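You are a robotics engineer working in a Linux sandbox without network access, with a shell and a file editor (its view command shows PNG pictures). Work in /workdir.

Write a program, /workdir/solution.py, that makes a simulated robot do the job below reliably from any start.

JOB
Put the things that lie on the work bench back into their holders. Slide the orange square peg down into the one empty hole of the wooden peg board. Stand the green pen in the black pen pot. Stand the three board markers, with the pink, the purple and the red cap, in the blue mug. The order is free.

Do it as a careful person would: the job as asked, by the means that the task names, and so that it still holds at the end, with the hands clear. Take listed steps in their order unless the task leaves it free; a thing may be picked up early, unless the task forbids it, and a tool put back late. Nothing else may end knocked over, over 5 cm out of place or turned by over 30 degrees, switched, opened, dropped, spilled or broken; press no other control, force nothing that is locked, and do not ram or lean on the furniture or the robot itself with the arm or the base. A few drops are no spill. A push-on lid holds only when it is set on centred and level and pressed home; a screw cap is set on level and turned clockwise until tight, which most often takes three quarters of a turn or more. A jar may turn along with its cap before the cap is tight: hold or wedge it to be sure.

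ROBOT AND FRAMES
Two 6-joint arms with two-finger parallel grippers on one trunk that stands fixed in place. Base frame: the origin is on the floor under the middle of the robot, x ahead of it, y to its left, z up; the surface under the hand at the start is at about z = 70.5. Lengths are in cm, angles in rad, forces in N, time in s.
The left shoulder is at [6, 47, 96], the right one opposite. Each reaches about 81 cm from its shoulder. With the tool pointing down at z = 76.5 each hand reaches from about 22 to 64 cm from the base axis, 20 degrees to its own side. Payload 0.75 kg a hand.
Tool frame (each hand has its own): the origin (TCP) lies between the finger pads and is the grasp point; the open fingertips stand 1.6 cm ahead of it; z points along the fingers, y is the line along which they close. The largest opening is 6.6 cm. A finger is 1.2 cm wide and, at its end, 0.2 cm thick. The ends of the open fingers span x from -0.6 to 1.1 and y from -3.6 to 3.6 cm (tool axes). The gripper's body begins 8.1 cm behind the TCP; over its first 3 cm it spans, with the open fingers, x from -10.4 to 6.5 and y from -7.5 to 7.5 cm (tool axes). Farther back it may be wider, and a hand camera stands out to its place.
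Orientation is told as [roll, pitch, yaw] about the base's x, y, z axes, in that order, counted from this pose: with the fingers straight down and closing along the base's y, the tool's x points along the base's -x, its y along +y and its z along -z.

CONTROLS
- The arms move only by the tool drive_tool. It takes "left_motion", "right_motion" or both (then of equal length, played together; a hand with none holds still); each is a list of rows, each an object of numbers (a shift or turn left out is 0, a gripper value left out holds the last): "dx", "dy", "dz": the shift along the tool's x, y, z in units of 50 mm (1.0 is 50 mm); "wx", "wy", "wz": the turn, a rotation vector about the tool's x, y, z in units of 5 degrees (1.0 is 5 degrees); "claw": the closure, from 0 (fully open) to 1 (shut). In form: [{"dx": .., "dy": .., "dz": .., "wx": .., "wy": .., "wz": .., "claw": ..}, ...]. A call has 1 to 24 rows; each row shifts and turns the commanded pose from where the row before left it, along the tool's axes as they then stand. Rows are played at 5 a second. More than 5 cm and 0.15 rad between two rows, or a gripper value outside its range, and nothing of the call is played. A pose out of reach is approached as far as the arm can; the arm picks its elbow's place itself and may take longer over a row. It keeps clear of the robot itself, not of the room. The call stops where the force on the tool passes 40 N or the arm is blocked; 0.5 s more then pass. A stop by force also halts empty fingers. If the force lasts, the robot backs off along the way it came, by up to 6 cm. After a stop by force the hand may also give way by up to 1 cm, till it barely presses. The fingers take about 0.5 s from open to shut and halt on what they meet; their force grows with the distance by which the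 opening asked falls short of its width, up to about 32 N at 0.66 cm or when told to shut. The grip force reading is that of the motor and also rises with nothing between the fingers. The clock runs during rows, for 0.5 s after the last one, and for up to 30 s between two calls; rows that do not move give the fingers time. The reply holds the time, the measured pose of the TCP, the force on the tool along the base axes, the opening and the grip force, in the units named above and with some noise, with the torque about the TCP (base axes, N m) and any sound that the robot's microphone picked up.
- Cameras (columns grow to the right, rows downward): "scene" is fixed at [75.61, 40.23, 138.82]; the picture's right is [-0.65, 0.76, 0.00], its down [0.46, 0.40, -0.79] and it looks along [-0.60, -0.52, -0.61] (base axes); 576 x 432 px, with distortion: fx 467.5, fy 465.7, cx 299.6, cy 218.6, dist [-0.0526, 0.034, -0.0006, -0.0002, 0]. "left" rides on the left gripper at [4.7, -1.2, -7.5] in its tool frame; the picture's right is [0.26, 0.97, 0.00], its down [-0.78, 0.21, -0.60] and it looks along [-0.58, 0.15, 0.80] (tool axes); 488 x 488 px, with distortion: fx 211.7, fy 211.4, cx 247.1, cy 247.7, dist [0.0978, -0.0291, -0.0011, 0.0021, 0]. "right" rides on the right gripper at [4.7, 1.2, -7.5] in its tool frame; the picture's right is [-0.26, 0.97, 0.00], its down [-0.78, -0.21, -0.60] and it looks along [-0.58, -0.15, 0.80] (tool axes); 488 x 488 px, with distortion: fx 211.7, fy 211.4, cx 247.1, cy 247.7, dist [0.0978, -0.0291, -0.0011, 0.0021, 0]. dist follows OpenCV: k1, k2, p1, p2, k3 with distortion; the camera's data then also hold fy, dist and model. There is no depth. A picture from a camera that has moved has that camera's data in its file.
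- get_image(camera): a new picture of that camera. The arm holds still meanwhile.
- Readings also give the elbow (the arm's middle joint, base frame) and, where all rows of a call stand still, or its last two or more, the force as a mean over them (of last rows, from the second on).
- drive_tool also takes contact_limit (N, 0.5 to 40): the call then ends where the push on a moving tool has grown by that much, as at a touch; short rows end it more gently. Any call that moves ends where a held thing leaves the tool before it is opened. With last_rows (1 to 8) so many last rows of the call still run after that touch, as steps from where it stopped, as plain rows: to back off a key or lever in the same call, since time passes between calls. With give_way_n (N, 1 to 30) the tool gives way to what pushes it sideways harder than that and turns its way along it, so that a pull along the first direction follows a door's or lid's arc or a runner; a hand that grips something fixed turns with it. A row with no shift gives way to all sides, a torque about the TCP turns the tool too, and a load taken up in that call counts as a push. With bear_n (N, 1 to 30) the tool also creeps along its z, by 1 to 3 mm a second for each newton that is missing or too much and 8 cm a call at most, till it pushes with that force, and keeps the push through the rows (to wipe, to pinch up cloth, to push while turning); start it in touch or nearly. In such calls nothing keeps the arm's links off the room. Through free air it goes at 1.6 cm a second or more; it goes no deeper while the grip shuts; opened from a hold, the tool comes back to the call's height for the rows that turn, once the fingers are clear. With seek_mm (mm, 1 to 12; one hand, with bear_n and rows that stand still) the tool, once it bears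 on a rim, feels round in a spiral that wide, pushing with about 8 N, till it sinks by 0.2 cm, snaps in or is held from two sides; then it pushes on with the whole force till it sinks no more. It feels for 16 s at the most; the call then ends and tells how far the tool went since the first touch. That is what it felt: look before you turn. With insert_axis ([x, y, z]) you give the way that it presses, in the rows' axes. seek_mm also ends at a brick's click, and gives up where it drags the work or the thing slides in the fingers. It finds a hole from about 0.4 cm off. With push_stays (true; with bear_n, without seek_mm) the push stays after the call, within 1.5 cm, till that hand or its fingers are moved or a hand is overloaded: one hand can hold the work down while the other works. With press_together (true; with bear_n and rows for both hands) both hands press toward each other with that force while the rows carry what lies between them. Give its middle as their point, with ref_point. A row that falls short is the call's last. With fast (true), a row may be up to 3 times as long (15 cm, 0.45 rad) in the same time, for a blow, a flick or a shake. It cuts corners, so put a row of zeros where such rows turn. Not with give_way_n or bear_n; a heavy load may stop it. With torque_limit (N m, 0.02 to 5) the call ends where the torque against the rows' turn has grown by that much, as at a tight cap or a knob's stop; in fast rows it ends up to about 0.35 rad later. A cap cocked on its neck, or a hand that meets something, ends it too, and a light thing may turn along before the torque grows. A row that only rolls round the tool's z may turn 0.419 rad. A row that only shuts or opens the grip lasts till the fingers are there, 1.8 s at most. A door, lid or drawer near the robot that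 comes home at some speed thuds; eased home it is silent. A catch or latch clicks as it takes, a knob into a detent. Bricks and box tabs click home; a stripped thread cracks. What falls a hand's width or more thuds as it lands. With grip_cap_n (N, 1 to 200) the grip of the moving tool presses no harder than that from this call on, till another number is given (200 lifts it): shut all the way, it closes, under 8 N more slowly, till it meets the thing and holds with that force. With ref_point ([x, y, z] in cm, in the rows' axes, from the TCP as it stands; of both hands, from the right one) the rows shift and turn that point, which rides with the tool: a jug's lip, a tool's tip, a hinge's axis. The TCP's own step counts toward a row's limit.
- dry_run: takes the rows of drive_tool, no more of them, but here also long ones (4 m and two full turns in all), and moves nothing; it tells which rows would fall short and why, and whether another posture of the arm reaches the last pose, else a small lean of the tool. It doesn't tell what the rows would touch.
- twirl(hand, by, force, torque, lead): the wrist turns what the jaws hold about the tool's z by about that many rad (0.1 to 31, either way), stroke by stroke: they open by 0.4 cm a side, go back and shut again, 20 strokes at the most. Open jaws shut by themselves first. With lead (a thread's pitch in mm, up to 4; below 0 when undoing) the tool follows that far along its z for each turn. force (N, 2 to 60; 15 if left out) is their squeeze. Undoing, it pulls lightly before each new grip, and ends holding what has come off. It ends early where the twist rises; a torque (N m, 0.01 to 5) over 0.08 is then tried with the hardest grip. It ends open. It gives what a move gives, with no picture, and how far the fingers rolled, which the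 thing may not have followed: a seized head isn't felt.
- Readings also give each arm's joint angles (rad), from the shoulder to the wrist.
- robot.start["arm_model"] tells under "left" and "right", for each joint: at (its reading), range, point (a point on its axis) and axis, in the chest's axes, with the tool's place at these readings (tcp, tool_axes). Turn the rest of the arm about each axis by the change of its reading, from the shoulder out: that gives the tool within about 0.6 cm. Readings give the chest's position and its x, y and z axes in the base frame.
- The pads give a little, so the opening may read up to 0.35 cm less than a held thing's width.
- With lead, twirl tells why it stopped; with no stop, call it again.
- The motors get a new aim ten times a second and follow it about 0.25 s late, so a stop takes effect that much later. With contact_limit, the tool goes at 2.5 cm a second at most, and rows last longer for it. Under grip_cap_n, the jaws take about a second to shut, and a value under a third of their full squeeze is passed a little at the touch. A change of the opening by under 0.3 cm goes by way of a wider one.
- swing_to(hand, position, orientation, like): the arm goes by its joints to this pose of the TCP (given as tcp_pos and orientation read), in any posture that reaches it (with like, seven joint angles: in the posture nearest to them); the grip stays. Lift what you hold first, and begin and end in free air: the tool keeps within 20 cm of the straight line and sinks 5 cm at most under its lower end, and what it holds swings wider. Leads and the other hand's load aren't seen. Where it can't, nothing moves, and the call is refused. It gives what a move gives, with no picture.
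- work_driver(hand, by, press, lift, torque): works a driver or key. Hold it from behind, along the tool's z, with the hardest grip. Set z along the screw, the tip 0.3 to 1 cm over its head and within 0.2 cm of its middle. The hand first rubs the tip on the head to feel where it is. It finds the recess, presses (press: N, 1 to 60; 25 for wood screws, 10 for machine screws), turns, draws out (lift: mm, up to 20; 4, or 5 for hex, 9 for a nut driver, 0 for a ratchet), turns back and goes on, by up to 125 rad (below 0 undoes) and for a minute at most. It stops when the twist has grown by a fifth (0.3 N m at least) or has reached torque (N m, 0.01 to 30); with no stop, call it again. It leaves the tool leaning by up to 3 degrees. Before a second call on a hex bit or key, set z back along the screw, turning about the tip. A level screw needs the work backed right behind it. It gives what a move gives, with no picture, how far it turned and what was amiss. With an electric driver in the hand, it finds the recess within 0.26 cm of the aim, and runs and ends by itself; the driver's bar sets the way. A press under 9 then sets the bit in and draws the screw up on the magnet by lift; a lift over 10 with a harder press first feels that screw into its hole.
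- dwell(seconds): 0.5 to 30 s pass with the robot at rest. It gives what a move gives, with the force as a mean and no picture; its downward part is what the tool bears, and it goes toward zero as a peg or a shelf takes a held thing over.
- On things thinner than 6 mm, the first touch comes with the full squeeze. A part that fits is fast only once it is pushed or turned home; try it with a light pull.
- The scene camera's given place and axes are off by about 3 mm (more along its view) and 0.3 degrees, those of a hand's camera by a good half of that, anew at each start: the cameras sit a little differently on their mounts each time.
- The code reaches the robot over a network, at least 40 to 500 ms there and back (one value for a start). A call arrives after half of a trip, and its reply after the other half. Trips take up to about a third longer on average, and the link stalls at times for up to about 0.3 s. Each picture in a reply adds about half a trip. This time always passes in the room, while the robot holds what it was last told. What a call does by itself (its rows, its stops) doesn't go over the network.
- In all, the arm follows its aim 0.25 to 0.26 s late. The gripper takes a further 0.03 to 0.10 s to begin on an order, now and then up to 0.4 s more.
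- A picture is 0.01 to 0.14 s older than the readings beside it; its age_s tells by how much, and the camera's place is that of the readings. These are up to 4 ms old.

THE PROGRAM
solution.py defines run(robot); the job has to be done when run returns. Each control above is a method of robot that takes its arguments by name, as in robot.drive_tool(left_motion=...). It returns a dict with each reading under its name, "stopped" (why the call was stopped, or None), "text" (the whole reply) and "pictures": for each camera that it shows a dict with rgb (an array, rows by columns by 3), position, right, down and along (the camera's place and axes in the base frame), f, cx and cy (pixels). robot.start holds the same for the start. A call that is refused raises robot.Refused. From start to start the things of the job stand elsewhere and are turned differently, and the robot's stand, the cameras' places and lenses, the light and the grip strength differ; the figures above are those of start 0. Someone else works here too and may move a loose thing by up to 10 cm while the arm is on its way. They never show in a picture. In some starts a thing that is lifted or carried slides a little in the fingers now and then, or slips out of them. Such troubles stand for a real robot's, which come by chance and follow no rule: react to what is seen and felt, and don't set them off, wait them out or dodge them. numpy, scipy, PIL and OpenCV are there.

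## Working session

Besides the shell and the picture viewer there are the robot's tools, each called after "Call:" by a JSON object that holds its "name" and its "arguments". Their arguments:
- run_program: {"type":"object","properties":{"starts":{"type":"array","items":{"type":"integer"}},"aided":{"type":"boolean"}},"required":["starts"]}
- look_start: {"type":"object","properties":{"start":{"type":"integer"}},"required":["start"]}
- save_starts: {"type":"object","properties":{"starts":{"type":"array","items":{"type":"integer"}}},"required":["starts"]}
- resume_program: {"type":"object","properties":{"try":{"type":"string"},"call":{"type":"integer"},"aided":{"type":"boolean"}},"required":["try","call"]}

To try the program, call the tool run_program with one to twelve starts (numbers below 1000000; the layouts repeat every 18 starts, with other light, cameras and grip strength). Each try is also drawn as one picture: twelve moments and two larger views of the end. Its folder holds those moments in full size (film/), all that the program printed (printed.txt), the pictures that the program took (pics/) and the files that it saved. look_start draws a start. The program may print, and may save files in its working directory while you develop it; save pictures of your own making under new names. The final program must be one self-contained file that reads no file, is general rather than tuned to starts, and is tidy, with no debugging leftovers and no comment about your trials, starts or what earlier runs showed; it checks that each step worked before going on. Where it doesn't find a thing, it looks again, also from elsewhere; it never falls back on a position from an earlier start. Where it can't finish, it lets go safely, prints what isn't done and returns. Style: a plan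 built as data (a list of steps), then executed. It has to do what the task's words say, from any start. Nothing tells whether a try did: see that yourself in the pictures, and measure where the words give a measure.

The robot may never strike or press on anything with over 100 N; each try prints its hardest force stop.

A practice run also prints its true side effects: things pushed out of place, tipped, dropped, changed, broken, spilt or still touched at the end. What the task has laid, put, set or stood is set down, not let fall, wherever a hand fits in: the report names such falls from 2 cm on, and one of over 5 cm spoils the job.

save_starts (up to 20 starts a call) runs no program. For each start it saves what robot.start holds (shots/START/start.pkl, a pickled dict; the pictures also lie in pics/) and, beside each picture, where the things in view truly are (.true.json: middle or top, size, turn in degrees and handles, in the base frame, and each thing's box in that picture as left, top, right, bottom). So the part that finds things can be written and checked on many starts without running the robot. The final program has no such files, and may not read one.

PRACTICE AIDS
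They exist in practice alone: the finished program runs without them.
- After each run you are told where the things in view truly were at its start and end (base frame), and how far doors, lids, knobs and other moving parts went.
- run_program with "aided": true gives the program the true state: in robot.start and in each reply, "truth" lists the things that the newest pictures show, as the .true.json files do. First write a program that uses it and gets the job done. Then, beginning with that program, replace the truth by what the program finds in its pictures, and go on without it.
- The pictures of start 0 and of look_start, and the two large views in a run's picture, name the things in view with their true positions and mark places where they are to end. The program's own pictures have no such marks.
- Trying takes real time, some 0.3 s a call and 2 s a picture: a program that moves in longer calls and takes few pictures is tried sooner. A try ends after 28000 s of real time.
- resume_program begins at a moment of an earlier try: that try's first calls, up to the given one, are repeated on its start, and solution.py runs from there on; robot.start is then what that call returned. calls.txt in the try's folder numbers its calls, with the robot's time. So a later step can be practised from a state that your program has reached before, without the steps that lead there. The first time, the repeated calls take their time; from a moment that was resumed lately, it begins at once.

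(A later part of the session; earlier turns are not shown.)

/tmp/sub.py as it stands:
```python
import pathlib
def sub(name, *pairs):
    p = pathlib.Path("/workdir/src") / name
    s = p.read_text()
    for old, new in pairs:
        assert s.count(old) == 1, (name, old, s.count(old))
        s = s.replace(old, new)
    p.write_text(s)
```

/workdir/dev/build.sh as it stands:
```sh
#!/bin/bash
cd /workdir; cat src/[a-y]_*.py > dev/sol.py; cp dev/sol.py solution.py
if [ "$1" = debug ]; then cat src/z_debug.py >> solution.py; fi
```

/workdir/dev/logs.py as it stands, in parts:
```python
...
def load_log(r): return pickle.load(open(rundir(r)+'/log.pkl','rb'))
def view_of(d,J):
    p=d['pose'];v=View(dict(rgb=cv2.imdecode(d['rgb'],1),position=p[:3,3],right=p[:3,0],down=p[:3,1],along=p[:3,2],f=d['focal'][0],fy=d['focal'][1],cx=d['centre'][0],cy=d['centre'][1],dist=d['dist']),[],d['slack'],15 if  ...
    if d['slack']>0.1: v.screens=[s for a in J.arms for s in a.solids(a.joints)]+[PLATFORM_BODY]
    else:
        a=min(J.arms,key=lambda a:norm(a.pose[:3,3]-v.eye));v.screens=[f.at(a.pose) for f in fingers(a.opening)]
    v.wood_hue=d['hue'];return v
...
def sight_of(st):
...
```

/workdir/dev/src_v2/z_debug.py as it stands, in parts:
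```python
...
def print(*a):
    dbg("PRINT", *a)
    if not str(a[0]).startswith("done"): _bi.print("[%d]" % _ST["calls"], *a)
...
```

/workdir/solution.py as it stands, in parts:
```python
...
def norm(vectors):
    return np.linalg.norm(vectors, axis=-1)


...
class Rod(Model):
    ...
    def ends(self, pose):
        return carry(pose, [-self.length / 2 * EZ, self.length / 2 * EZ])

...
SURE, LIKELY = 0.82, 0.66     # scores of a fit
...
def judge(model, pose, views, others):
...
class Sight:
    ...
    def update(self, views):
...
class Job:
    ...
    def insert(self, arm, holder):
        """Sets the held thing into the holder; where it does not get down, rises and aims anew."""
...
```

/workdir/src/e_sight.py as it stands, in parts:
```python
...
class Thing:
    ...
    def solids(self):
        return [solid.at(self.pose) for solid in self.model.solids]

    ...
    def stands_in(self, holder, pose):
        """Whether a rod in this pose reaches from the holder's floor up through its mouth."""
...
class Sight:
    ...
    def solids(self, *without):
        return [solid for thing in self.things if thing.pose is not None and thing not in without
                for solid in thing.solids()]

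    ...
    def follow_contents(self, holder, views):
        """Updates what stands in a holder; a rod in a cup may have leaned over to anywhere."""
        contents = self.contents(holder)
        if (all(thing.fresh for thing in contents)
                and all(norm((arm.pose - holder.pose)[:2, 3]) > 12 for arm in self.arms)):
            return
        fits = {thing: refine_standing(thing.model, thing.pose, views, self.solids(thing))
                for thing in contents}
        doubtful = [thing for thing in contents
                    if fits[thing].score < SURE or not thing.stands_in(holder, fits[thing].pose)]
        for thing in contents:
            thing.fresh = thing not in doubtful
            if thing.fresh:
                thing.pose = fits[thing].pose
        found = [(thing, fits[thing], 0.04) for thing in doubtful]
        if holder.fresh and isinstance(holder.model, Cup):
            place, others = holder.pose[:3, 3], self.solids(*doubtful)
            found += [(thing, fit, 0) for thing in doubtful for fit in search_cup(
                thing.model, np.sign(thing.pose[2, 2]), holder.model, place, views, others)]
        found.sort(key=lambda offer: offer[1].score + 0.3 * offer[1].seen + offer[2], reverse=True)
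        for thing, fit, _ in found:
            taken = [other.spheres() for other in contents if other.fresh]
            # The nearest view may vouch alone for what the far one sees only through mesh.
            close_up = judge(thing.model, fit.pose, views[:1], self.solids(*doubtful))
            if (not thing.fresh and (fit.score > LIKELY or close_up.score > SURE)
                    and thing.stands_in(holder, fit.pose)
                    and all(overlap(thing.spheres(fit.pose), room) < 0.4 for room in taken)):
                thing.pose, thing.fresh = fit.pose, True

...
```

```bash
cd /workdir/dev; cat > diag3.py <<'EOF'
from logs import *
L=load_log('025_start323');true=L[50]['after']['things']['green pen'][0]
for k in range(35,51):
    e=L[k];J=sight_of(e['before']);t,h=J.things['green pen'],J.things['pen pot'];V=[view_of(d,J) for d in e['views']]
    f0=t.fresh;J.sight.update(V)
    print(k,f0,t.fresh,t.holder and t.holder.name,'d%.1f'%norm(t.model.ends(t.pose)-t.model.ends(true)).max())
EOF
python diag3.py; cd ..; awk 'length>100' solution.py | wc -l; grep -n -i -E "debug|truth|pickle|open\(|trial|start [0-9]" solution.py; head -30 solution.py
```

```text
35 False False pen pot d5.0
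36 False False pen pot d5.0
37 False False pen pot d5.0
38 False True pen pot d1.6
39 False True pen pot d3.4
40 False True pen pot d4.9
41 False False pen pot d5.3
42 False True pen pot d2.4
43 False False pen pot d5.0
44 False False pen pot d4.9
45 False False pen pot d4.9
46 False True pen pot d5.7
47 False False pen pot d4.9
48 False False pen pot d4.9
49 False False pen pot d4.9
50 False True pen pot d0.0
0
"""Put a peg, a pen and three markers that lie on a work bench back into their holders.

All poses are 4 x 4 matrices, in cm, in the frame in which the scene camera sees the bench.
The hands are tied to that frame by matching the bench's grain between their cameras and the
scene camera. Things are found by fitting models of them to the pictures.
"""
from contextlib import suppress
from dataclasses import dataclass
from functools import cached_property
from itertools import product

import cv2
import numpy as np
from scipy.ndimage import maximum_filter1d, median_filter, minimum_filter1d
from scipy.optimize import least_squares
from scipy.spatial import ConvexHull
from scipy.spatial.transform import Rotation

BENCH = 70.5
EX, EY, EZ = np.eye(3)


class Trouble(Exception):
    """A step did not work out; the text tells how."""


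class NoWay(Trouble):
    """An arm cannot get somewhere without touching something."""
```

```bash
cd /workdir; cat > /tmp/e2.py <<'EOF'
import sys; sys.path.insert(0,'/tmp')
from sub import sub
sub("e_sight.py",
('''            # The nearest view may vouch alone for what the far one sees only through mesh.
            close_up = judge(thing.model, fit.pose, views[:1], self.solids(*doubtful))
            if (not thing.fresh and (fit.score > LIKELY or close_up.score > SURE)
                    and thing.stands_in(holder, fit.pose)
''','''            # From afar the pot's mesh can blot out what is in it; a close view may then vouch alone.
            shown = fit.score > LIKELY or isinstance(holder.model, Pot) and judge(
                thing.model, fit.pose, views[:1], self.solids(thing)).score > SURE
            if (not thing.fresh and shown and thing.stands_in(holder, fit.pose)
'''))
EOF
python /tmp/e2.py; dev/build.sh; awk 'length>100' solution.py; cd dev; python diag3.py | head -5; cd ..; cat src/a_geometry.py src/b_pictures.py
```

```text
            # From afar the pot's mesh can blot out what is in it; a close view may then vouch alone.
35 False False pen pot d5.0
36 False False pen pot d5.0
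37 False False pen pot d5.0
38 False True pen pot d1.6
39 False True pen pot d3.4
"""Put a peg, a pen and three markers that lie on a work bench back into their holders.

All poses are 4 x 4 matrices, in cm, in the frame in which the scene camera sees the bench.
The hands are tied to that frame by matching the bench's grain between their cameras and the
scene camera. Things are found by fitting models of them to the pictures.
"""
from contextlib import suppress
from dataclasses import dataclass
from functools import cached_property
from itertools import product

import cv2
import numpy as np
from scipy.ndimage import maximum_filter1d, median_filter, minimum_filter1d
from scipy.optimize import least_squares
from scipy.spatial import ConvexHull
from scipy.spatial.transform import Rotation

BENCH = 70.5
EX, EY, EZ = np.eye(3)


class Trouble(Exception):
    """A step did not work out; the text tells how."""


class NoWay(Trouble):
    """An arm cannot get somewhere without touching something."""


# ---------------------------------------------------------------- geometry

def norm(vectors):
    return np.linalg.norm(vectors, axis=-1)


def unit(vectors):
    return vectors / np.maximum(norm(vectors), 1e-9)[..., None]


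def ramp(value, low, high):
    return np.clip((value - low) / (high - low), 0, 1)


def frame(rotation=None, origin=(0, 0, 0)):
    """A pose, or a stack of them."""
    rotation, origin = np.eye(3) if rotation is None else rotation, np.asarray(origin)
    pose = np.zeros(np.broadcast_shapes(rotation.shape[:-2], origin.shape[:-1]) + (4, 4))
    pose[..., :3, :3], pose[..., :3, 3], pose[..., 3, 3] = rotation, origin, 1
    return pose


def inverse(pose):
    return np.linalg.inv(pose)


def carry(pose, points):
    """Points given in a pose's own axes, in the outer ones."""
    points = np.asarray(points, float)
    origin = pose[..., :3, 3] if points.ndim == 1 else pose[..., None, :3, 3]
    return points @ np.swapaxes(pose[..., :3, :3], -1, -2) + origin


def shifted(pose, by):
    return frame(pose[..., :3, :3], pose[..., :3, 3] + by)


def spin(vectors):
    turns = Rotation.from_rotvec(np.reshape(vectors, (-1, 3))).as_matrix()
    return turns.reshape(np.shape(vectors) + (3,))


def spin_of(rotations):
    return Rotation.from_matrix(rotations).as_rotvec()


def about(axis, angles):
    return spin(np.multiply.outer(angles, axis))


def twist(six):
    return frame(spin(six[3:]), six[:3])


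def difference(pose, other):
    """The shift and the turn that lead from the other pose to this one."""
    turn = spin_of(pose[..., :3, :3] @ np.swapaxes(other[..., :3, :3], -1, -2))
    return np.concatenate([pose[..., :3, 3] - other[..., :3, 3], turn], -1)


def apart(pose, other):
    """How far two poses differ at points a hand's width from their origins."""
    change = difference(pose, other)
    return norm(change[..., :3]) + 8 * norm(change[..., 3:])


def circle(count):
    angles = np.arange(count) * 2 * np.pi / count
    return np.stack([np.cos(angles), np.sin(angles), np.zeros(count)], -1)


def corners(xs, ys, zs):
    return np.array(list(product(xs, ys, zs)), float)


def drum(radius, heights, sides=12):
    return np.vstack([circle(sides) * radius + height * EZ for height in heights])


def balls(centres, radius):
    return np.c_[centres, np.full(len(centres), radius)]


def segment_gap(spheres, starts, ends):
    """For each segment, its distance from the nearest of the spheres."""
    along, offsets = (ends - starts)[:, None], spheres[:, :3] - starts[:, None]
    share = np.clip((offsets * along).sum(-1) / (along * along).sum(-1), 0, 1)
    return (norm(offsets - share[..., None] * along) - spheres[:, 3]).min(-1, initial=np.inf)


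@dataclass
class Solid:
    """A convex body: its corners and the planes of its faces."""
    points: np.ndarray
    planes: np.ndarray

    @classmethod
    def around(cls, points):
        return cls(points, np.unique(ConvexHull(points).equations.round(4), axis=0))

    def at(self, pose):
        return type(self)(carry(pose, self.points), self.planes @ inverse(pose))

    def gap(self, points):
        return (points @ self.planes[:, :3].T + self.planes[:, 3]).max(-1)

    @cached_property
    def ball(self):
        middle = self.points.mean(0)
        return middle, norm(self.points - middle).max() + 1

    def is_within(self, eye, direction, angle):
        """Whether the body may reach into this cone of sight."""
        offset, radius = self.ball[0] - eye, self.ball[1]
        distance = np.sqrt(offset @ offset)
        return distance < radius or (np.arccos(0.9999 * offset @ direction / distance)
                                     < angle + np.arcsin(radius / distance))

    def hides(self, eye, points, grow):
        """Which of the points lie behind the body or in it, with the body grown a little."""
        start = self.planes[:, :3] @ eye + self.planes[:, 3] - grow
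        rate = (points - eye) @ self.planes[:, :3].T
        meet = -start / np.where(np.abs(rate) < 1e-9, 1e-9, rate)
        enter = np.where(rate <= -1e-9, meet, 0).max(-1)
        leave = np.where(rate > -1e-9, meet, 1).min(-1)
        return np.maximum(enter, 0) < np.minimum(leave, 1)


class Beaker(Solid):
    """An upright drum that is open at the top, so that what stands in it shows through there."""

    def hides(self, eye, points, grow):
        rim = self.points[len(self.points) // 2:]
        mouth = rim.mean(0)
        radius = norm(rim[0] - mouth) - 0.4
        share = (eye[2] - mouth[2]) / np.maximum(eye[2] - points[:, 2:], 1e-3)
        through = (norm(eye + share * (points - eye) - mouth) < radius - grow) & (eye[2] > mouth[2])
        inside = norm((points - mouth)[:, :2]) < radius + 0.3
        return super().hides(eye, points, grow) & ~(through & inside)


# ---------------------------------------------------------------- pictures

# Hues as (log red/green, log green/blue), counted from the hue of the bench's wood.
HUES = {"pink": (0.36, -0.55), "red": (0.55, -0.3), "purple": (-0.36, -0.9),
        "green": (-0.75, 0.0), "orange": (0.17, 0.45), "beige": (-0.26, -0.07),
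        "grey": (-0.41, -0.41)}
LAYERS = list(HUES) + ["reddish", "blue", "white", "dark", "shade", "crease"]
# Edges of these kinds may well have the same colour on both sides.
FAINT = [LAYERS.index(name) for name in ("white", "dark", "crease")]


def blur(image, sigma):
    return cv2.GaussianBlur(image, (0, 0), sigma)


class View:
    """A picture, its camera's pose and the parts of the robot that block the sight."""

    def __init__(self, picture, screens=(), slack=0.0, good_up_to=np.inf):
        self.rgb = picture["rgb"].astype(np.float32)
        u, _, v = np.linalg.svd(np.array([picture[k] for k in ("right", "down", "along")]).T)
        self.pose = frame(u @ v, picture["position"])
        self.focal = np.array([picture["f"], picture.get("fy", picture["f"])])
        self.centre = np.array([picture["cx"], picture["cy"]])
        self.dist = np.array(picture.get("dist", np.zeros(5)), float)
        self.size = np.array(self.rgb.shape[1::-1])
        self.screens = list(screens)
        self.slack, self.range = slack, good_up_to
        self.wood_hue = None

    @property
    def eye(self):
        return self.pose[:3, 3]

    def slack_at(self, point):
        """How far beside its true place the picture may show this point."""
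        return self.slack * max(norm(point - self.eye) / self.range, 1) ** 2

    def project(self, points):
        local = (points - self.eye) @ self.pose[:3, :3]
        depth = np.maximum(local[..., 2], 1e-3)
        x, y = np.clip(local[..., 0] / depth, -2, 2), np.clip(local[..., 1] / depth, -2, 2)
        k1, k2, p1, p2, k3 = self.dist
        r2 = x * x + y * y
        bounded = np.minimum(r2, 2.6)
        gain = 1 + bounded * (k1 + bounded * (k2 + bounded * k3))
        return np.stack([x * gain + 2 * p1 * x * y + p2 * (r2 + 2 * x * x),
                         y * gain + 2 * p2 * x * y + p1 * (r2 + 2 * y * y)],
                        -1) * self.focal + self.centre

    def rays(self, pixels):
        matrix = np.array([[self.focal[0], 0, self.centre[0]],
                           [0, self.focal[1], self.centre[1]], [0, 0, 1]])
        flat = cv2.undistortPoints(pixels.reshape(-1, 1, 2).astype(float), matrix, self.dist)[:, 0]
        return unit(np.c_[flat, np.ones(len(flat))]) @ self.pose[:3, :3].T

    def on_level(self, pixels, height):
        rays = self.rays(pixels)
        return self.eye + rays * ((height - self.eye[2]) / np.minimum(rays[:, 2:], -0.05))

    def within(self, pixels, border=2):
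        return ((pixels > border) & (pixels < self.size - 1 - border)).all(-1)

    def sees(self, points, others=(), margin=0.0):
        seen = self.within(self.project(points)) & ((points - self.eye) @ self.pose[:3, 2] > 1)
        if seen.any():
            sights = unit(points[seen] - self.eye)
            middle = unit(sights.mean(0))
            spread = np.arccos(np.clip(sights @ middle, -1, 1)).max()
            for solid, grow in (*product(self.screens, [2 * self.slack]), *product(others, [0.1])):
                if solid.is_within(self.eye, middle, spread):
                    seen &= ~solid.hides(self.eye, points, grow + margin)
        return seen

    def tones(self, sigma):
        logs = np.log(blur(self.rgb, sigma) + 6)
        return (logs[..., 0] - logs[..., 1], logs[..., 1] - logs[..., 2],
                (logs[..., 0] + logs[..., 1]) / 2)

    @cached_property
    def open_area(self):
        grid = np.stack(np.meshgrid(*(np.arange(3, n - 3, 6) for n in self.size)), -1)
        seen = self.sees(self.on_level(grid, BENCH), margin=0.3).reshape(grid.shape[:2])
        return cv2.resize(seen.astype(np.float32), tuple(self.size)) > 0.99

    @cached_property
    def wood(self):
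        """Where the picture shows the bench's wood."""
        a, b, light = self.tones(1.0)
        brown = (a > 0.2) & (b > 0.15) & (a < 0.9) & (b < 0.9) & (light > 3.5) & self.open_area
        if brown.sum() < 500:
            return np.zeros(a.shape, bool)
        a, b = a / np.median(a[brown]), b / np.median(b[brown])
        mask = (a > 0.5) & (a < 1.6) & (b > 0.35) & (b < 1.65) & self.open_area
        mask = cv2.morphologyEx(mask.astype(np.uint8), cv2.MORPH_CLOSE, np.ones((3, 3)))
        return cv2.erode(mask, np.ones((5, 5)), borderValue=0) > 0

    def hue_of_wood(self):
        a, b, _ = self.tones(1.0)
        return np.array([np.median(a[self.wood]), np.median(b[self.wood])])

    def of_wood_nearby(self, image):
        """The value that the image has on the wood around each pixel."""
        weight = self.wood.astype(np.float32)
        usual = np.median(image[self.wood] if self.wood.any() else image)
        total, weight = (cv2.resize(v, None, fx=1 / 8, fy=1 / 8, interpolation=cv2.INTER_AREA)
                         for v in (image * weight, weight))
        wide = (blur(total, 4) + 0.02 * usual) / (blur(weight, 4) + 0.02)
        filled = (total + 0.1 * wide) / (weight + 0.1)
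        return cv2.resize(blur(median_filter(filled, 11), 1), tuple(self.size))

    @cached_property
    def layers(self):
        """For each name in LAYERS, how much each pixel looks like it."""
        a, b, light = self.tones(0.6)
        hue = self.hue_of_wood() if self.wood_hue is None else self.wood_hue
        a, b = a - np.float32(hue[0]), b - np.float32(hue[1])
        glare_a, glare_b = (np.clip(self.of_wood_nearby(v), -0.2, 0.2) for v in (a, b))
        light = light - self.of_wood_nearby(light)
        x, y = a - glare_a, b - glare_b
        found = {}
        for name, (p, q) in HUES.items():
            if name not in ("orange", "beige"):
                p, q = p - glare_a, q - glare_b
            size = np.hypot(p, q)
            along, across = (x * p + y * q) / size ** 2, (x * q - y * p) / size
            width = 0.08 + 0.15 * size * np.clip(along, 0, 2)
            found[name] = ramp(along, 0.15, 0.85) * np.exp(-(across / width) ** 4)
            if name in ("grey", "beige"):
                found[name] *= ramp(along, 1.8, 1.4)
        found["purple"] *= ramp(b, -0.45, -0.7)
        found["blue"] = ramp(b, -0.42, -0.65) * ramp(a, 0.1, -0.1)
        found["reddish"] = ramp(x - y, 0.2, 0.6) * ramp(a, -0.2, 0.0)
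        found["beige"] *= ramp(light, -0.9, -0.4)
        found["crease"] = found["beige"]
        found["white"] = found["grey"] * ramp(light, -0.7, -0.1)
        found["dark"] = (ramp(light, -0.05, -0.65) * ramp(x + y, 0.05, -0.25)
                         * ramp(np.maximum(-a - b, 2.5 * np.abs(a - b)), 1.3, 1.0))
        found["shade"] = ramp(light, 0.3, -0.5)
        return np.stack([found[name] for name in LAYERS]).astype(np.float32)

    def read(self, pixels, layer=None):
        """The values of layers, or else the colours, at a table of pixels."""
        pixels = np.clip(pixels, 0, self.size - 1).astype(np.float32)
        if layer is None:
            return cv2.remap(self.rgb, pixels, None, cv2.INTER_LINEAR)
        pixels[..., 1] += layer * self.size[1]
        return cv2.remap(self.layers.reshape(-1, self.size[0]), pixels, None, cv2.INTER_LINEAR)


class GrainMap:
    """The bench's grain seen from above; tells where a hand's camera truly is."""

    CELL, CORNER, SHAPE, SCALES = 0.15, np.array([12.0, -57.0]), (440, 760), (0.45, 0.18)

    def __init__(self, view):
        cells = np.stack(np.indices(self.SHAPE), -1) * self.CELL + self.CORNER
        self.grid = np.dstack([cells, np.full(self.SHAPE, BENCH)]).astype(np.float32)
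        light, valid = self.flatten(view)
        self.bare = valid
        self.levels = []
        for scale in self.SCALES:
            grain, weight = self.band(light, valid, scale)
            self.levels.append(np.dstack([grain, *np.gradient(grain, self.CELL),
                                          cv2.erode(weight, np.ones((3, 3)))]))

    def flatten(self, view):
        offset = self.grid - view.eye
        distance = norm(offset)
        u, v = np.moveaxis(view.project(self.grid).astype(np.float32), -1, 0)
        light = np.where(self.CELL * view.focal[0] / distance > 1.8,
                         cv2.remap(view.tones(1.2)[2], u, v, cv2.INTER_LINEAR),
                         cv2.remap(view.tones(0.3)[2], u, v, cv2.INTER_LINEAR))
        valid = cv2.remap(view.wood.astype(np.uint8), u, v, cv2.INTER_NEAREST) > 0
        valid &= offset @ view.pose[:3, 2] > 0.4 * distance
        valid &= distance ** 2 < 0.55 * (view.eye[2] - BENCH) * view.focal[0]
        return light, valid

    def band(self, light, valid, scale):
        weight, sigma = valid.astype(np.float32), scale / self.CELL

        def mean(image, width):
            return blur(image * weight, width) / (blur(weight, width) + 1e-4)

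        grain = mean(light, sigma) - mean(light, 3 * sigma)
        weight = weight * (blur(weight, sigma) > 0.85)
        return grain * weight / (np.sqrt(mean(grain ** 2, 8 * sigma)) + 0.008), weight

    def look_up(self, level, x, y):
        u, v = ((np.atleast_2d(c) - o) / self.CELL for c, o in zip((y, x), self.CORNER[::-1]))
        return cv2.remap(self.levels[level], u.astype(np.float32), v.astype(np.float32),
                         cv2.INTER_LINEAR).reshape(x.shape + (4,))

    def samples(self, view, flat, level, count):
        grain, weight = self.band(*flat, self.SCALES[level])
        chosen = np.random.default_rng(0).permutation(np.flatnonzero(weight))[:count]
        return carry(inverse(view.pose), self.grid.reshape(-1, 3)[chosen]), grain.ravel()[chosen]

    def align(self, level, rays, grain, pose, guess, rounds):
        """Gives the pose, how well the grain matches, on how many samples, and their weight."""
        prior = np.diag([10.0] * 3 + [1000.0] * 3)
        for _ in range(rounds):
            reach = rays @ pose[:3, :3].T
            reach *= (BENCH - pose[2, 3]) / np.minimum(reach[:, 2:], -1e-3)
            known = self.look_up(level, *(reach + pose[:3, 3]).T[:2])
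            used, miss = known[:, 3] > 0.99, grain - known[:, 0]
            slope = np.c_[known[:, 1:3], -(known[:, 1:3] * reach[:, :2]).sum(1) / reach[:, 2]]
            jacobian = np.c_[slope, np.cross(reach, slope)]
            weighted = jacobian.T * (used / (1 + miss ** 2))
            weight = weighted @ jacobian
            pull = weighted @ miss + prior @ difference(guess, pose)
            step = 1.5 * np.linalg.solve(weight + prior, pull)
            pose = frame(spin(step[3:]) @ pose[:3, :3], pose[:3, 3] + step[:3])
        a, b = grain[used], known[used, 0]
        return pose, a @ b / np.sqrt((a @ a) * (b @ b) + 1e-9), used.sum(), weight

    def locate(self, view, span):
        """The camera's pose and its weight, sought within span degrees of the view's; or None."""
        guess = view.pose
        flat = self.flatten(view)
        rays, grain = self.samples(view, flat, 0, 3000)
        if len(grain) < 1500:
            return None
        tilts = np.radians(np.arange(-span, span + 1))
        turns = spin(corners(tilts, tilts, tilts[::2]))
        reach = np.einsum("kij,nj->ikn", turns, rays[:700] @ guess[:3, :3].T, optimize=True)
        reach *= (BENCH - guess[2, 3]) / np.minimum(reach[2], -1e-3)
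        known = self.look_up(0, reach[0] + guess[0, 3], reach[1] + guess[1, 3])[..., 0]
        scores = known @ grain[:700] / np.sqrt((known ** 2).sum(1) + 30)
        starts = frame(turns[np.argsort(-scores)[:span]] @ guess[:3, :3], guess[:3, 3])
        tries = [self.align(0, rays, grain, start, guess, 12) for start in starts]
        view.pose = max(tries, key=lambda found: found[1] * np.sqrt(found[2]))[0]
        rays, grain = self.samples(view, self.flatten(view), 1, 20000)
        pose, match, count, weight = view.pose, 0, 0, None
        if len(grain) > 1500:
            pose, match, count, weight = self.align(1, rays, grain, view.pose, guess, 15)
        view.pose = guess
        return (pose, weight) if match > 0.6 and count > 2500 else None

    def is_bare(self, points):
        """The share of these points that lie over plain bench."""
        cells = ((points[:, :2] - self.CORNER) / self.CELL).astype(int)
        cells = np.clip(cells, 0, np.array(self.SHAPE) - 1)
        return self.bare[cells[:, 0], cells[:, 1]].mean()
```

```bash
cd /workdir; cat src/d_arms.py
```

```text
# ---------------------------------------------------------------- the arms

UPPER_ARM, ELBOW_SET, FOREARM, TOOL = np.hypot(30, 6), np.arctan2(6, 30), 30.0, 20.0
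FINGERS_DOWN = np.diag([-1.0, 1.0, -1.0])
TCP, FULL_OPENING, FINGERTIP = np.zeros(3), 6.6, 1.6
PLATFORM_EDGE, PLATFORM_TOP = 17.5, 85.2
PLATFORM = balls(corners([16.7], np.arange(-60, 61, 2), [79.3, 81.8, 84.4]), 1.0)
PLATFORM_BODY = Solid.around(corners([-30, PLATFORM_EDGE], [-60, 60], [78.5, PLATFORM_TOP]))

# The joint angles that are used: elbow up, wrist bent one way, away from the joints' ends.
# The elbow stays well bent, as in a stretched arm the joints' friction reads as a large force.
JOINT_LOW = np.array([-2.9, -1.7, 0.78, -2.95, 0.25, -2.98])
JOINT_HIGH = np.array([2.9, 1.2, 2.95, 2.95, 2.15, 2.98])
JOINT_EASE = np.array([0.3, 0.2, 0.45, 0.45, 0.4, 0.4])

# How far friction leaves each joint from its aim after it has risen, and after it has sunk.
JOINT_LAG = np.array([[-3, -6, -9, -5, -5, -4], [4, 34, 9, 4, 8, 5]]) / 1000


def shoulder(side):
    return np.array([6.0, 47.0 * side, 96.0])


def forward(side, joints):
    """The elbow's place and the tool's pose of the left (1) or right (-1) arm."""
    q = np.moveaxis(joints, -1, 0)
    swing = about(EZ, -side * q[0])
    elbow = shoulder(side) + UPPER_ARM * (swing @ about(EY, q[1] + ELBOW_SET))[..., 2]
    forearm = swing @ about(EY, q[1] + q[2])
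    tool = forearm @ about(EZ, -side * q[3]) @ about(EY, q[4]) @ about(EZ, -side * q[5])
    return elbow, frame(tool, elbow + FOREARM * forearm[..., 2] + TOOL * tool[..., 2])


def backward(side, pose):
    """The joint angles for a tool's pose; the elbow comes out straight where it is too far."""
    wrist = pose[..., :3, 3] - TOOL * pose[..., :3, 2] - shoulder(side)
    x, y, z = np.moveaxis(wrist, -1, 0)
    cosine = (norm(wrist) ** 2 - UPPER_ARM ** 2 - FOREARM ** 2) / (2 * UPPER_ARM * FOREARM)
    swing, bend = np.arctan2(y, x), np.arccos(np.clip(cosine, -1, 1))
    lean = (np.arctan2(np.hypot(x, y), z)
            - np.arctan2(FOREARM * np.sin(bend), UPPER_ARM + FOREARM * np.cos(bend)))
    rest = about(EY, -lean - bend) @ about(EZ, -swing) @ pose[..., :3, :3]
    return np.stack([-side * swing, lean - ELBOW_SET, bend + ELBOW_SET,
                     -side * np.arctan2(rest[..., 1, 2], rest[..., 0, 2]),
                     np.arccos(np.clip(rest[..., 2, 2], -1, 1)),
                     -side * np.arctan2(rest[..., 2, 1], -rest[..., 2, 0])], -1)


def strain(joints):
    """A cost that grows toward the ends of the joints' ranges and is endless beyond them."""
    room = np.minimum(joints - JOINT_LOW, JOINT_HIGH - joints) / JOINT_EASE
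    costs = ramp(room, 1, 0) ** 2 + 3 * ramp(room, 0.4, 0) ** 2 + 4 * ramp(room, 0.25, 0.05)
    return np.where(room.min(-1) < 0, np.inf, costs.sum(-1))


def eased(count):
    return np.sin(np.linspace(0, np.pi / 2, count + 1)[1:]) ** 2


FINGER = Solid.around(np.vstack([corners([-0.6, 0.6], [0.0, 0.22], [FINGERTIP]),
                                 corners([-2.7, 2.7], [0.85, 3.0], [-5.2]),
                                 corners([-2.7, 2.7], [1.1, 3.0], [-7.3])]))
UPPER_PARTS = [Solid.around(corners([-2.2, 2.2], [-2.2, 2.2], [0, 30])),
               Solid.around(np.vstack([corners([-2], [-3, 3], [26.5, 32]),
                                       corners([2, 8.5], [-4.8, 4.8], [26, 32.5])]))]
FOREARM_PART = Solid.around(drum(4.2, [-2, 33], 8))


def fingers(opening):
    return [FINGER.at(frame(about(EZ, turn)) @ frame(None, opening / 2 * EY))
            for turn in (0, np.pi)]


def hand_body(side):
    """Rail, camera, bracket and wrist in the tool's axes."""
    return [Solid.around(points) for points in (
        corners([-3.6, 2.6], [-7.5, 7.5], [-10.5, -7.3]),
        corners([2, 6.5], [-2.3 * side, -0.1 * side], [-9.6, -7.0]),
        corners([-11.4, -3], [-2.6, 2.6], [-16, -10.8]),
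        drum(3.9, [-23.5, -10.5], 8))]


class Arm:
    """One arm: where it truly is, and how to bring it somewhere in spite of its friction."""

    def __init__(self, robot, hand):
        self.robot, self.hand, self.side = robot, hand, 1 if hand == "left" else -1
        self.body = hand_body(self.side)
        self.offsets, self.base, self.mount_error = np.zeros(6), np.eye(4), np.eye(4)
        self.lag = JOINT_LAG.copy()
        self.load, self.grip = None, None   # the held thing, and the tool's pose in its axes
        self.take_readings(robot.start)
        self.aim, self.aim_known = self.joints, False
        camera = View(robot.start["pictures"][hand]).pose
        self.mount = inverse(forward(self.side, self.joints)[1]) @ camera

    def take_readings(self, reply):
        turn = Rotation.from_euler("xyz", reply[self.hand + "_orientation"]).as_matrix()
        self.joints = backward(self.side, frame(turn @ FINGERS_DOWN, reply[self.hand + "_tcp_pos"]))
        self.opening = reply[self.hand + "_grip_width"]

    def links(self, joints):
        elbow, tool = forward(self.side, joints + self.offsets)
        return carry(self.base, elbow), self.base @ tool

    @property
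    def pose(self):
        return self.links(self.joints)[1]

    def camera(self, joints):
        return self.links(joints)[1] @ self.mount @ self.mount_error

    def solve(self, poses):
        return backward(self.side, inverse(self.base) @ poses) - self.offsets

    def solids(self, joints):
        elbow, tool = self.links(joints)
        swing, lean, bend = (joints + self.offsets)[:3]
        turn = about(EZ, -self.side * swing) @ about(EY, lean)
        upper = self.base @ frame(turn, shoulder(self.side))
        return [*(part.at(tool) for part in fingers(self.opening) + self.body),
                *(part.at(upper) for part in UPPER_PARTS),
                FOREARM_PART.at(frame(upper[:3, :3] @ about(EY, bend), elbow))]

    def rows(self, aims):
        """Rows for drive_tool that lead from the present aim through these."""
        poses = [forward(self.side, self.aim)[1]]
        for last, aim in zip([self.aim, *aims], aims):
            change = difference(forward(self.side, aim)[1], poses[-1])
            count = int(max(norm(change[:3]) / 4.4, norm(change[3:]) / 0.135)) + 1
            poses.extend(forward(self.side, np.linspace(last, aim, count + 1)[1:])[1])
        steps = inverse(poses[:-1]) @ np.array(poses[1:])
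        values = np.c_[steps[:, :3, 3] / 5, np.degrees(spin_of(steps[:, :3, :3])) / 5]
        return [dict(zip(("dx", "dy", "dz", "wx", "wy", "wz"), row)) for row in values.tolist()]

    def drive(self, rows):
        for first in range(0, len(rows), 24):
            reply = self.robot.drive_tool(**{self.hand + "_motion": rows[first:first + 24]})
            self.take_readings(reply)
            if reply["stopped"]:
                self.aim, self.aim_known = self.joints - self.lag.mean(0), False
                raise Trouble(f"the {self.hand} arm stopped: {reply['stopped']}")

    def follow(self, path, free=True):
        """Moves through these joint angles, each joint led by as much as it lags."""
        start = goal = self.joints
        lead, sinking, aims = self.aim - start, np.zeros(6, int), []
        moved = np.zeros(6, bool)
        for joints in path:
            moves = np.abs(joints - goal) > 6e-4
            sinking = np.where(moves, joints < goal, sinking)
            lead = np.where(moves, -self.lag[sinking, range(6)], lead)
            if not aims:
                aims.append(start + lead)
            goal, moved = np.where(moves, joints, goal), moved | moves
            aims.append(goal + lead)
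        rows, self.aim = self.rows(aims + 2 * aims[-1:]), aims[-1]
        self.drive(rows)
        if free and self.aim_known:
            miss = moved * np.clip(self.joints - goal, -0.015, 0.015)
            self.lag += 0.2 * miss
            self.lag[sinking, range(6)] += 0.45 * miss
            self.lag = np.sort(np.clip(self.lag, JOINT_LAG - 0.035, JOINT_LAG + 0.035), 0)

    def slide(self, pose, step=1.0, free=True):
        """Moves the tool along a straight line."""
        start = self.pose
        change = difference(pose, start)
        shares = eased(int(apart(pose, start) / step) + 2)[:, None]
        path = self.solve(frame(spin(shares * change[3:]) @ start[:3, :3],
                                start[:3, 3] + shares * change[:3]))
        if np.abs(np.diff(np.vstack([self.joints, path]), axis=0)).max() > 0.4:
            raise Trouble(f"the {self.hand} arm cannot move straight there")
        self.follow(path, free)

    def nudge(self, point, goal, free=True):
        """Brings a point of the tool a short way to the goal, leaving the wrist as it is."""
        now = carry(self.pose, point)
        slopes = (carry(self.links(self.joints + 1e-4 * np.eye(6)[:3])[1], point) - now) / 1e-4
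        change = np.r_[np.linalg.solve(slopes.T, goal - now), 0, 0, 0]
        count = int(norm(goal - now) / 0.4) + 1
        self.follow(self.joints + eased(count)[:, None] * change, free)

    def settle(self, point, goal, sideways, upward, tries=4):
        """Nudges till the point is within these distances of the goal; tells whether it is."""
        for left in range(tries, -1, -1):
            miss = goal - carry(self.pose, point)
            if norm(miss[:2]) < sideways and abs(miss[2]) < upward:
                return True
            if left:
                self.nudge(point, goal)
        return False

    def touch_down(self, goal):
        """Sinks the last bit to the goal; where the fingers meet something, stops pressing."""
        for _ in range(3):
            self.nudge(TCP, goal, free=False)
            if self.pose[2, 3] < goal[2] + 0.1:
                break
        aim = self.joints - np.clip(self.joints - self.aim, *self.lag)
        rows, self.aim = self.rows([aim]), aim
        self.drive(rows)

    def swing(self, joints):
        """Moves by the joints in free air, after which the aim is known exactly."""
        pose = forward(self.side, joints)[1]
        angles = Rotation.from_matrix(pose[:3, :3] @ FINGERS_DOWN).as_euler("xyz")
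        reply = self.robot.swing_to(hand=self.hand, position=pose[:3, 3].tolist(),
                                    orientation=angles.tolist(),
                                    like=np.insert(joints, 2, 0).tolist())
        self.take_readings(reply)
        self.aim, self.aim_known = joints, not reply["stopped"]
        if reply["stopped"]:
            self.aim = self.joints - self.lag.mean(0)
            raise Trouble(f"the {self.hand} arm stopped: {reply['stopped']}")

    def open_to(self, opening, rows=3):
        widths = np.linspace(self.opening, opening, rows + 1)[1:]
        self.drive([{"claw": float(np.clip(1 - width / FULL_OPENING, 0, 1))}
                    for width in (*widths, opening)])


class Calibration:
    """Fits joint offsets, camera mounts, the robot's place and the grain map's scale to the
    camera poses that were measured on that map."""

    SPREAD = np.array(2 * ([0.05] * 6 + [0.15] * 3 + [0.003] * 3)   # each arm's joints and mount
                      + [0.6] * 3 + [0.005] * 3 + [0.012])          # the robot's place; the scale
    NOISE = np.diag([0.05] * 3 + [0.002] * 3) ** 2
    MIDDLE = np.array([40, 0, BENCH])

    def __init__(self, arms):
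        self.arms, self.scale = arms, 1.0
        self.values = np.zeros(len(self.SPREAD))
        self.samples = {arm: [] for arm in arms}

    def apply(self, values):
        *own, shared, (excess,) = np.split(values * self.SPREAD, [12, 24, 30])
        self.scale = 1 + excess
        for arm, part in zip(self.arms, own):
            arm.offsets, arm.mount_error = part[:6], twist(part[6:])
            arm.base = frame(None, self.MIDDLE) @ twist(shared) @ frame(None, -self.MIDDLE)

    def onto_map(self, pose):
        return shifted(pose, (pose[..., :3, 3] - self.MIDDLE) * (self.scale - 1))

    def off_map(self, pose):
        return shifted(pose, (pose[..., :3, 3] - self.MIDDLE) * (1 / self.scale - 1))

    def misses(self, values):
        self.apply(values)
        misses = [values]
        for arm, samples in self.samples.items():
            if samples:
                joints, poses, scales = map(np.array, zip(*samples))
                miss = difference(self.onto_map(arm.camera(joints)), poses)
                miss = np.einsum("nij,nj->ni", scales, miss)
                misses.append((miss / (1 + (miss ** 2).sum(1, keepdims=True) / 25) ** 0.25).ravel())
        return np.concatenate(misses)

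    def add(self, arm, joints, pose, weight):
        spread = 50 * np.linalg.inv(weight) + self.NOISE
        self.samples[arm].append((joints, pose, np.linalg.inv(np.linalg.cholesky(spread))))
        self.values = least_squares(self.misses, self.values, max_nfev=25, ftol=1e-4).x
        self.apply(self.values)
```

```bash
cd /workdir; cat src/f_planner.py
```

```text
# ---------------------------------------------------------------- planning

QUARTERS = np.arange(4) * np.pi / 2
TIP_CLEARANCE = 0.12
CAMERA = np.array([4.7, 0, -7.5])


@dataclass
class Seats:
    """Poses in which a thing may be left, their costs, and from how high it comes down to them."""
    poses: np.ndarray
    costs: np.ndarray
    rise: float


@dataclass
class Reach:
    """How a hand takes or leaves a thing."""
    arm: Arm
    pose: np.ndarray    # the tool's
    grip: np.ndarray    # the tool's pose in the thing's axes
    opening: float
    rise: float
    cost: float

    def raised(self, height):
        return shifted(self.pose, height * EZ)


def grips_of(model, choices):
    """Grips across the rod, at several angles to it and with the camera on either side."""
    leans = (0, 12, 25, 35, 45, 55, 65, 90) if model.square else (56, 64, 72, 80, 90, 100)
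    for (end, distance, cost), lean, flip in product(choices, np.radians(leans), (1, -1)):
        along = np.cos(lean) * end * EZ + np.sin(lean) * EX
        across = flip * end * EY
        middle = end * (distance - model.length / 2) * EZ
        grip = frame(np.c_[np.cross(across, along), across, along], middle - 0.8 * along)
        # The camera should have the holder in sight: past a peg, and from above over a cup.
        blind = ramp(abs(carry(grip, CAMERA)[0]), 5, 1.5) if model.square else 0.7 * (flip < 0)
        yield grip, cost + 1.5 * blind


def upright(model, feet):
    """Poses of a rod that stands in these frames on either of its ends."""
    ways = frame(about(EY, np.array([0, np.pi])), model.length / 2 * EZ)
    return (feet[:, None] @ ways).reshape(-1, 4, 4)


def lowest(poses, solids):
    return carry(poses, np.vstack([solid.points for solid in solids]))[..., 2].min(-1)


def hand_gap(tools, solids, spheres):
    local = carry(inverse(tools), spheres[:, :3])
    return np.min([(solid.gap(local) - spheres[:, 3]).min(-1) for solid in solids], 0)


def crowding(gap):
    return np.inf if gap < 0.2 else 3 * ramp(gap, 1.6, 0.2) ** 2 + 3 * ramp(gap, 0.7, 0.2)


class Planner:
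    """Chooses grips, places and ways that the arms can reach without touching anything."""

    def __init__(self, sight):
        self.sight, self.arms, self.things = sight, sight.arms, sight.things
        self.failures = []      # poses of the tool at which something went wrong
        self.snags = []         # places at which the held thing's foot met something

    def obstacles(self, *without):
        return np.vstack([PLATFORM] + [thing.spheres() for thing in self.things
                                       if thing.pose is not None and thing not in without])

    def clearance(self, arm, joints, opening, spheres):
        """For each row of joint angles, the room left around the arm."""
        elbows, tools = arm.links(joints)
        spheres = spheres[norm(spheres[:, None, :3] - tools[::3, :3, 3]).min(1) < 36]
        spheres = np.vstack([spheres, PLATFORM[0]])
        as_read = forward(arm.side, joints)[1]
        platform = PLATFORM[np.abs(PLATFORM[:, 1] - as_read[0, 1, 3]) < 30]
        points = carry(tools, np.vstack([part.points for part in fingers(opening) + arm.body]))
        return np.min([
            hand_gap(tools, fingers(opening), spheres),
            hand_gap(tools, arm.body, spheres) - 0.4,
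            hand_gap(as_read, arm.body, platform) + 0.1,
            segment_gap(spheres, elbows, carry(tools, -TOOL * EZ)) - 4.2,
            lowest(tools, arm.body) - BENCH - 2.3,
            np.maximum(points[..., 0] - PLATFORM_EDGE, points[..., 2] - PLATFORM_TOP).min(-1)], 0)

    def choose(self, arm, tools, costs, grips, opening, rise, spheres, bound):
        """The cheapest of the tool's poses to which the arm can come straight down, or None."""
        heights = np.r_[0, 1.5, np.linspace(3, rise, 4)][:, None] * EZ
        costs = costs + np.maximum(strain(arm.solve(tools)),
                                   strain(arm.solve(shifted(tools, rise * EZ))))
        for failed in self.failures:
            costs = costs + 2.5 * (apart(tools, failed) < 1.5)
        best = None
        # A hand that already holds the thing has no other grip to turn to, so it searches on.
        for index in np.argsort(costs)[:600 if arm.load else 40]:
            if costs[index] >= bound:
                break
            joints = arm.solve(shifted(tools[index], heights))
            if np.isinf(strain(joints)).any() or np.abs(np.diff(joints, axis=0)).max() > 1:
                continue
            cost = costs[index] + crowding(self.clearance(arm, joints, opening, spheres).min())
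            if cost < bound:
                best, bound = Reach(arm, tools[index], grips[index], opening, rise, cost), cost
        return best

    def take(self, arm, thing, grip, pose=None, near=None):
        """The best way to take the thing with about this grip, or None."""
        model, pose = thing.model, thing.pose if pose is None else pose
        rolls = QUARTERS if model.square else 0.17 * np.arange(-3, 4)
        if not model.square and abs(pose[2, 2]) > 0.3:
            rolls = np.arange(24) * np.pi / 12
        rise = 6.0 + (thing.holder.model.height if thing.holder else 0)
        rolled, opening = pose @ frame(about(EZ, rolls)), 2 * model.radius + 1.4
        tools = rolled @ grip
        short = BENCH + TIP_CLEARANCE - lowest(tools, fingers(opening))
        back = np.maximum(short, 0) / np.maximum(-tools[:, 2, 2], 0.01)
        grips = grip @ frame(None, -back[:, None] * EZ)
        # Close to the robot only a hand that leans sideways gets down; its grip is shallow.
        leaning = ramp(np.abs(tools[:, 2, 1]), 0.2, 0.35)
        costs = np.where(back < 0.7 + 0.55 * leaning, 6 * back * (back + leaning), np.inf)
        if near is not None:
            costs = np.where(apart(tools, near) < 6, costs, np.inf)
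        return self.choose(arm, rolled @ grips, costs, grips, opening, rise,
                           self.obstacles(thing), np.inf)

    def leave(self, arm, thing, grip, seats, bound=np.inf, near=None, pull=0.15):
        """The best way to leave a thing, held with this grip, on one of the seats, or None.
        Poses of the tool that lie close to near are preferred, the more the greater the pull."""
        opening = 2 * thing.model.radius + 1.2
        tools = seats.poses @ grip
        lift = np.maximum(BENCH + TIP_CLEARANCE - lowest(tools, fingers(opening)), 0)
        usable = (lift < 1.5) & (tools[:, 2, 3] > seats.poses[:, 2, 3] - 1)
        if not usable.any():
            return None
        tools, costs = shifted(tools, lift[:, None] * EZ)[usable], (seats.costs + lift)[usable]
        if near is not None:
            costs = costs + pull * np.minimum(apart(tools, near), 8)
        return self.choose(arm, tools, costs, [grip] * len(tools), opening, seats.rise,
                           self.obstacles(thing), bound)

    def transfer(self, thing, seats, choices, bound=np.inf):
        """The best way to take the thing such that the same hand can leave it on a seat."""
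        takes = []
        for arm, (grip, cost) in product(self.arms, grips_of(thing.model, choices)):
            take = self.take(arm, thing, grip)
            if take:
                takes.append((take.cost + cost, take))
        best = None
        for cost, take in sorted(takes, key=lambda pair: pair[0]):
            leave = cost < bound and self.leave(take.arm, thing, take.grip, seats, bound - cost)
            if leave:
                best, bound = take, cost + leave.cost
        return best

    def seats_in(self, holder, thing):
        if isinstance(holder.model, Board):
            board = holder.model
            feet = holder.pose @ frame(about(EZ, QUARTERS), (0, board.empty, board.floor + 0.1))
            return Seats(upright(thing.model, feet), np.zeros(8), 8.5)
        return self.seats_in_cup(holder, thing)

    def seats_in_cup(self, holder, thing):
        """Leaning toward the rim, each way along the line with most room beside the others."""
        cup, rod = holder.model, thing.model
        play = cup.inner - rod.radius
        others = [other.spheres() for other in self.sight.contents(holder) if other is not thing]
        others = np.vstack([balls(np.reshape(self.snags, (-1, 3)), 0.4), *others])
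        spots = np.vstack([0 * EZ, 0.3 * play * circle(6), 0.7 * play * circle(12)])
        feet, costs = [], []
        for outward in circle(12):
            axes = unit((play - 0.55) * outward + (cup.height - cup.floor) * EZ - spots)
            starts = holder.pose[:3, 3] + spots + (cup.floor + 0.45) * EZ
            heads = starts + rod.length * axes
            gaps = np.min([segment_gap(others, starts + up * EZ, heads + up * EZ)
                           for up in range(0, 15, 2)], 0) - rod.radius
            leans = np.arccos(axes[:, 2])
            cost = 2 * np.maximum(0.8 - gaps, 0) ** 2 + 0.25 * norm(spots - 0.35 * play * outward)
            best = np.argmin(cost)
            tilt = about(unit(np.cross(EZ, axes[best])), leans[best])
            for higher, turn in product((0, 1.1), about(EZ, np.arange(24) * np.pi / 12)):
                feet.append(frame(tilt @ turn, starts[best] + higher * EZ))
                costs.append(cost[best] + 3 * higher)
        rise = (rod.length if len(others) else cup.height - cup.floor) + 1.5
        return Seats(upright(rod, np.array(feet)), np.repeat(costs, 2), rise)

    def seats_on_bench(self, thing):
        """Free places on the bench, in all the ways in which the thing can rest there."""
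        model, spheres = thing.model, self.obstacles(thing)
        ways = [about(EZ, yaw) @ stance[:3, :3] @ about(EY, flip)
                for stance in model.stances for yaw in np.arange(12) * np.pi / 6
                for flip in ((0, np.pi) if stance[2, 2] > 0.5 else (0,))]
        poses = []
        for way, place in product(ways, corners(np.arange(28, 50, 4), np.arange(-24, 25, 4), [0])):
            height = model.length / 2 if abs(way[2, 2]) > 0.5 else model.radius
            poses.append(frame(way, place + (BENCH + height + 0.08) * EZ))
        poses = np.array(poses)
        ends = model.ends(poses)
        flat = ends * [1, 1, 1e-3]
        gaps = segment_gap(spheres * [1, 1, 0, 1], flat[:, 0], flat[:, 1]) - model.radius
        bare = np.array([self.sight.grain.is_bare(np.linspace(*pair, 12)) for pair in ends])
        costs = ramp(gaps, 4, 1.5) + 4 * (1 - bare)
        return Seats(poses[gaps > 1.5], costs[gaps > 1.5], 6.0)

    def seats_on_the_way(self, thing, holder):
        """Places on the bench from which a hand can bring the thing into its holder."""
        seats, goal = self.seats_on_bench(thing), self.seats_in(holder, thing)
        onward, ways = [], []
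        for arm, (grip, cost) in product(self.arms, grips_of(thing.model, thing.model.grips)):
            leave = self.leave(arm, thing, grip, goal)
            if leave:
                ways.append((arm, grip, cost + leave.cost))
                onward.append(cost + leave.cost + strain(arm.solve(seats.poses @ grip)))
        costs = np.full(len(seats.costs), np.inf)
        if ways:
            guesses = seats.costs + np.array(onward)
            for index in np.argsort(guesses.min(0))[:200]:
                for arm, grip, cost in (ways[i] for i in np.argsort(guesses[:, index])[:3]):
                    take = self.take(arm, thing, grip, seats.poses[index])
                    if take:
                        costs[index] = seats.costs[index] + cost + take.cost
                        break
        usable = np.isfinite(costs)
        return Seats(seats.poses[usable], costs[usable], seats.rise)

    def overlook(self, arm, place, turn):
        """Joint angles at which the hand's camera looks down at the place from nearby, or None."""
        heading, tilt, roll = corners(np.arange(12) * np.pi / 6, [0, 0.3, 0.6, 0.9],
                                      np.arange(8) * np.pi / 4).T
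        cameras = about(EZ, heading) @ about(EY, np.pi - tilt) @ about(EZ, roll)
        eyes = np.r_[place[:2], BENCH + 5] - 27 * cameras[:, :, 2]
        joints = arm.solve(frame(cameras, eyes) @ inverse(arm.mount))
        costs = (strain(joints) + 2 * tilt * (1 - np.cos(heading - turn))
                 + np.abs(tilt - 0.3 - turn / 4))
        spheres = self.obstacles(arm.load)
        for index in np.argsort(costs)[:20]:
            if (costs[index] < 4 and arm.links(joints[index])[1][2, 3] > BENCH + 19
                    and self.clearance(arm, joints[[index]], arm.opening, spheres)[0] > 3):
                return joints[index]
        return None

    def route(self, arm, goal):
        """Joint angles that lead to the goal, with the arm lifted no more than is needed."""
        spheres = self.obstacles(arm.load)
        best, shortfall = None, 1.0
        for lifts in sorted(product((0, 0.08, 0.18, 0.32, 0.5), repeat=2), key=sum):
            up, down = np.outer(lifts, np.eye(6)[1])
            stations = [arm.joints, arm.joints - up, goal - down, goal]
            path = [arm.joints]
            for start, end in zip(stations, stations[1:]):
                effort = np.abs(end - start) @ [60, 60, 45, 12, 25, 0] / 3.2
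                count = int(max(effort, np.abs(end - start).max() / 0.085) + 2.9)
                if (end != start).any():
                    path.extend(start + eased(count)[:, None] * (end - start))
            path = np.array(path)
            tools = arm.links(path)[1]
            gaps = self.clearance(arm, path, arm.opening, spheres)
            low = lowest(tools, fingers(arm.opening))
            if arm.load:
                ends = arm.load.model.ends(tools @ inverse(arm.grip))
                radius = 1.3 * arm.load.model.radius
                gaps = np.minimum(gaps, segment_gap(spheres, ends[:, 0], ends[:, 1]) - radius)
                low = np.minimum(low, ends[..., 2].min(1) - radius)
            gaps = np.minimum(gaps, low - BENCH - 2)
            gone = np.r_[0, np.cumsum(apart(tools[1:], tools[:-1]))]
            needed = np.minimum(gaps[0] + 0.15 * gone, gaps[-1] + 0.15 * (gone[-1] - gone))
            lack = (np.minimum(needed - 0.3, 3.0) - gaps).max()
            if lack < shortfall:
                best, shortfall = path[1:], lack
            if lack <= 0:
                break
        if best is None:
            raise NoWay(f"no clear way for the {arm.hand} arm")
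        return best
```

```bash
cd /workdir; cat > /tmp/e3.py <<'EOF'
import sys; sys.path.insert(0,'/tmp')
from sub import sub
sub("e_sight.py",
('''# From afar the pot's mesh can blot out what is in it; a close view may then vouch alone.''',
 '''# From afar the pot's mesh can blot out what is in it, so a close view suffices.'''))
EOF
python /tmp/e3.py; dev/build.sh; awk 'length>100' solution.py; python -m py_compile solution.py && echo ok; wc -l solution.py; tail -25 solution.py; md5sum solution.py; cp solution.py dev/final_v2.py
```

```text
ok
2091 solution.py
    Step("green pen", "pen pot"),
]
ROUNDS, TRIES = 4, 2


def run(robot):
    job = Job(robot)
    things = job.things

    def open_steps():
        return [step for step in PLAN if things[step.thing].holder is not things[step.holder]]

    def persist(action, *arguments):
        return any(job.attempt(action, *arguments) for _ in range(TRIES))

    if persist(job.get_to_know_bench):
        for _ in range(ROUNDS):
            for step in open_steps():
                persist(job.put, things[step.thing], things[step.holder])
            job.attempt(job.review)
            if not open_steps():
                break
    persist(job.park)
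    for step in PLAN:
        print("NOT done:" if step in open_steps() else "done:", step)
76e928132b25a4a160a6187d2bc77c62  solution.py
```

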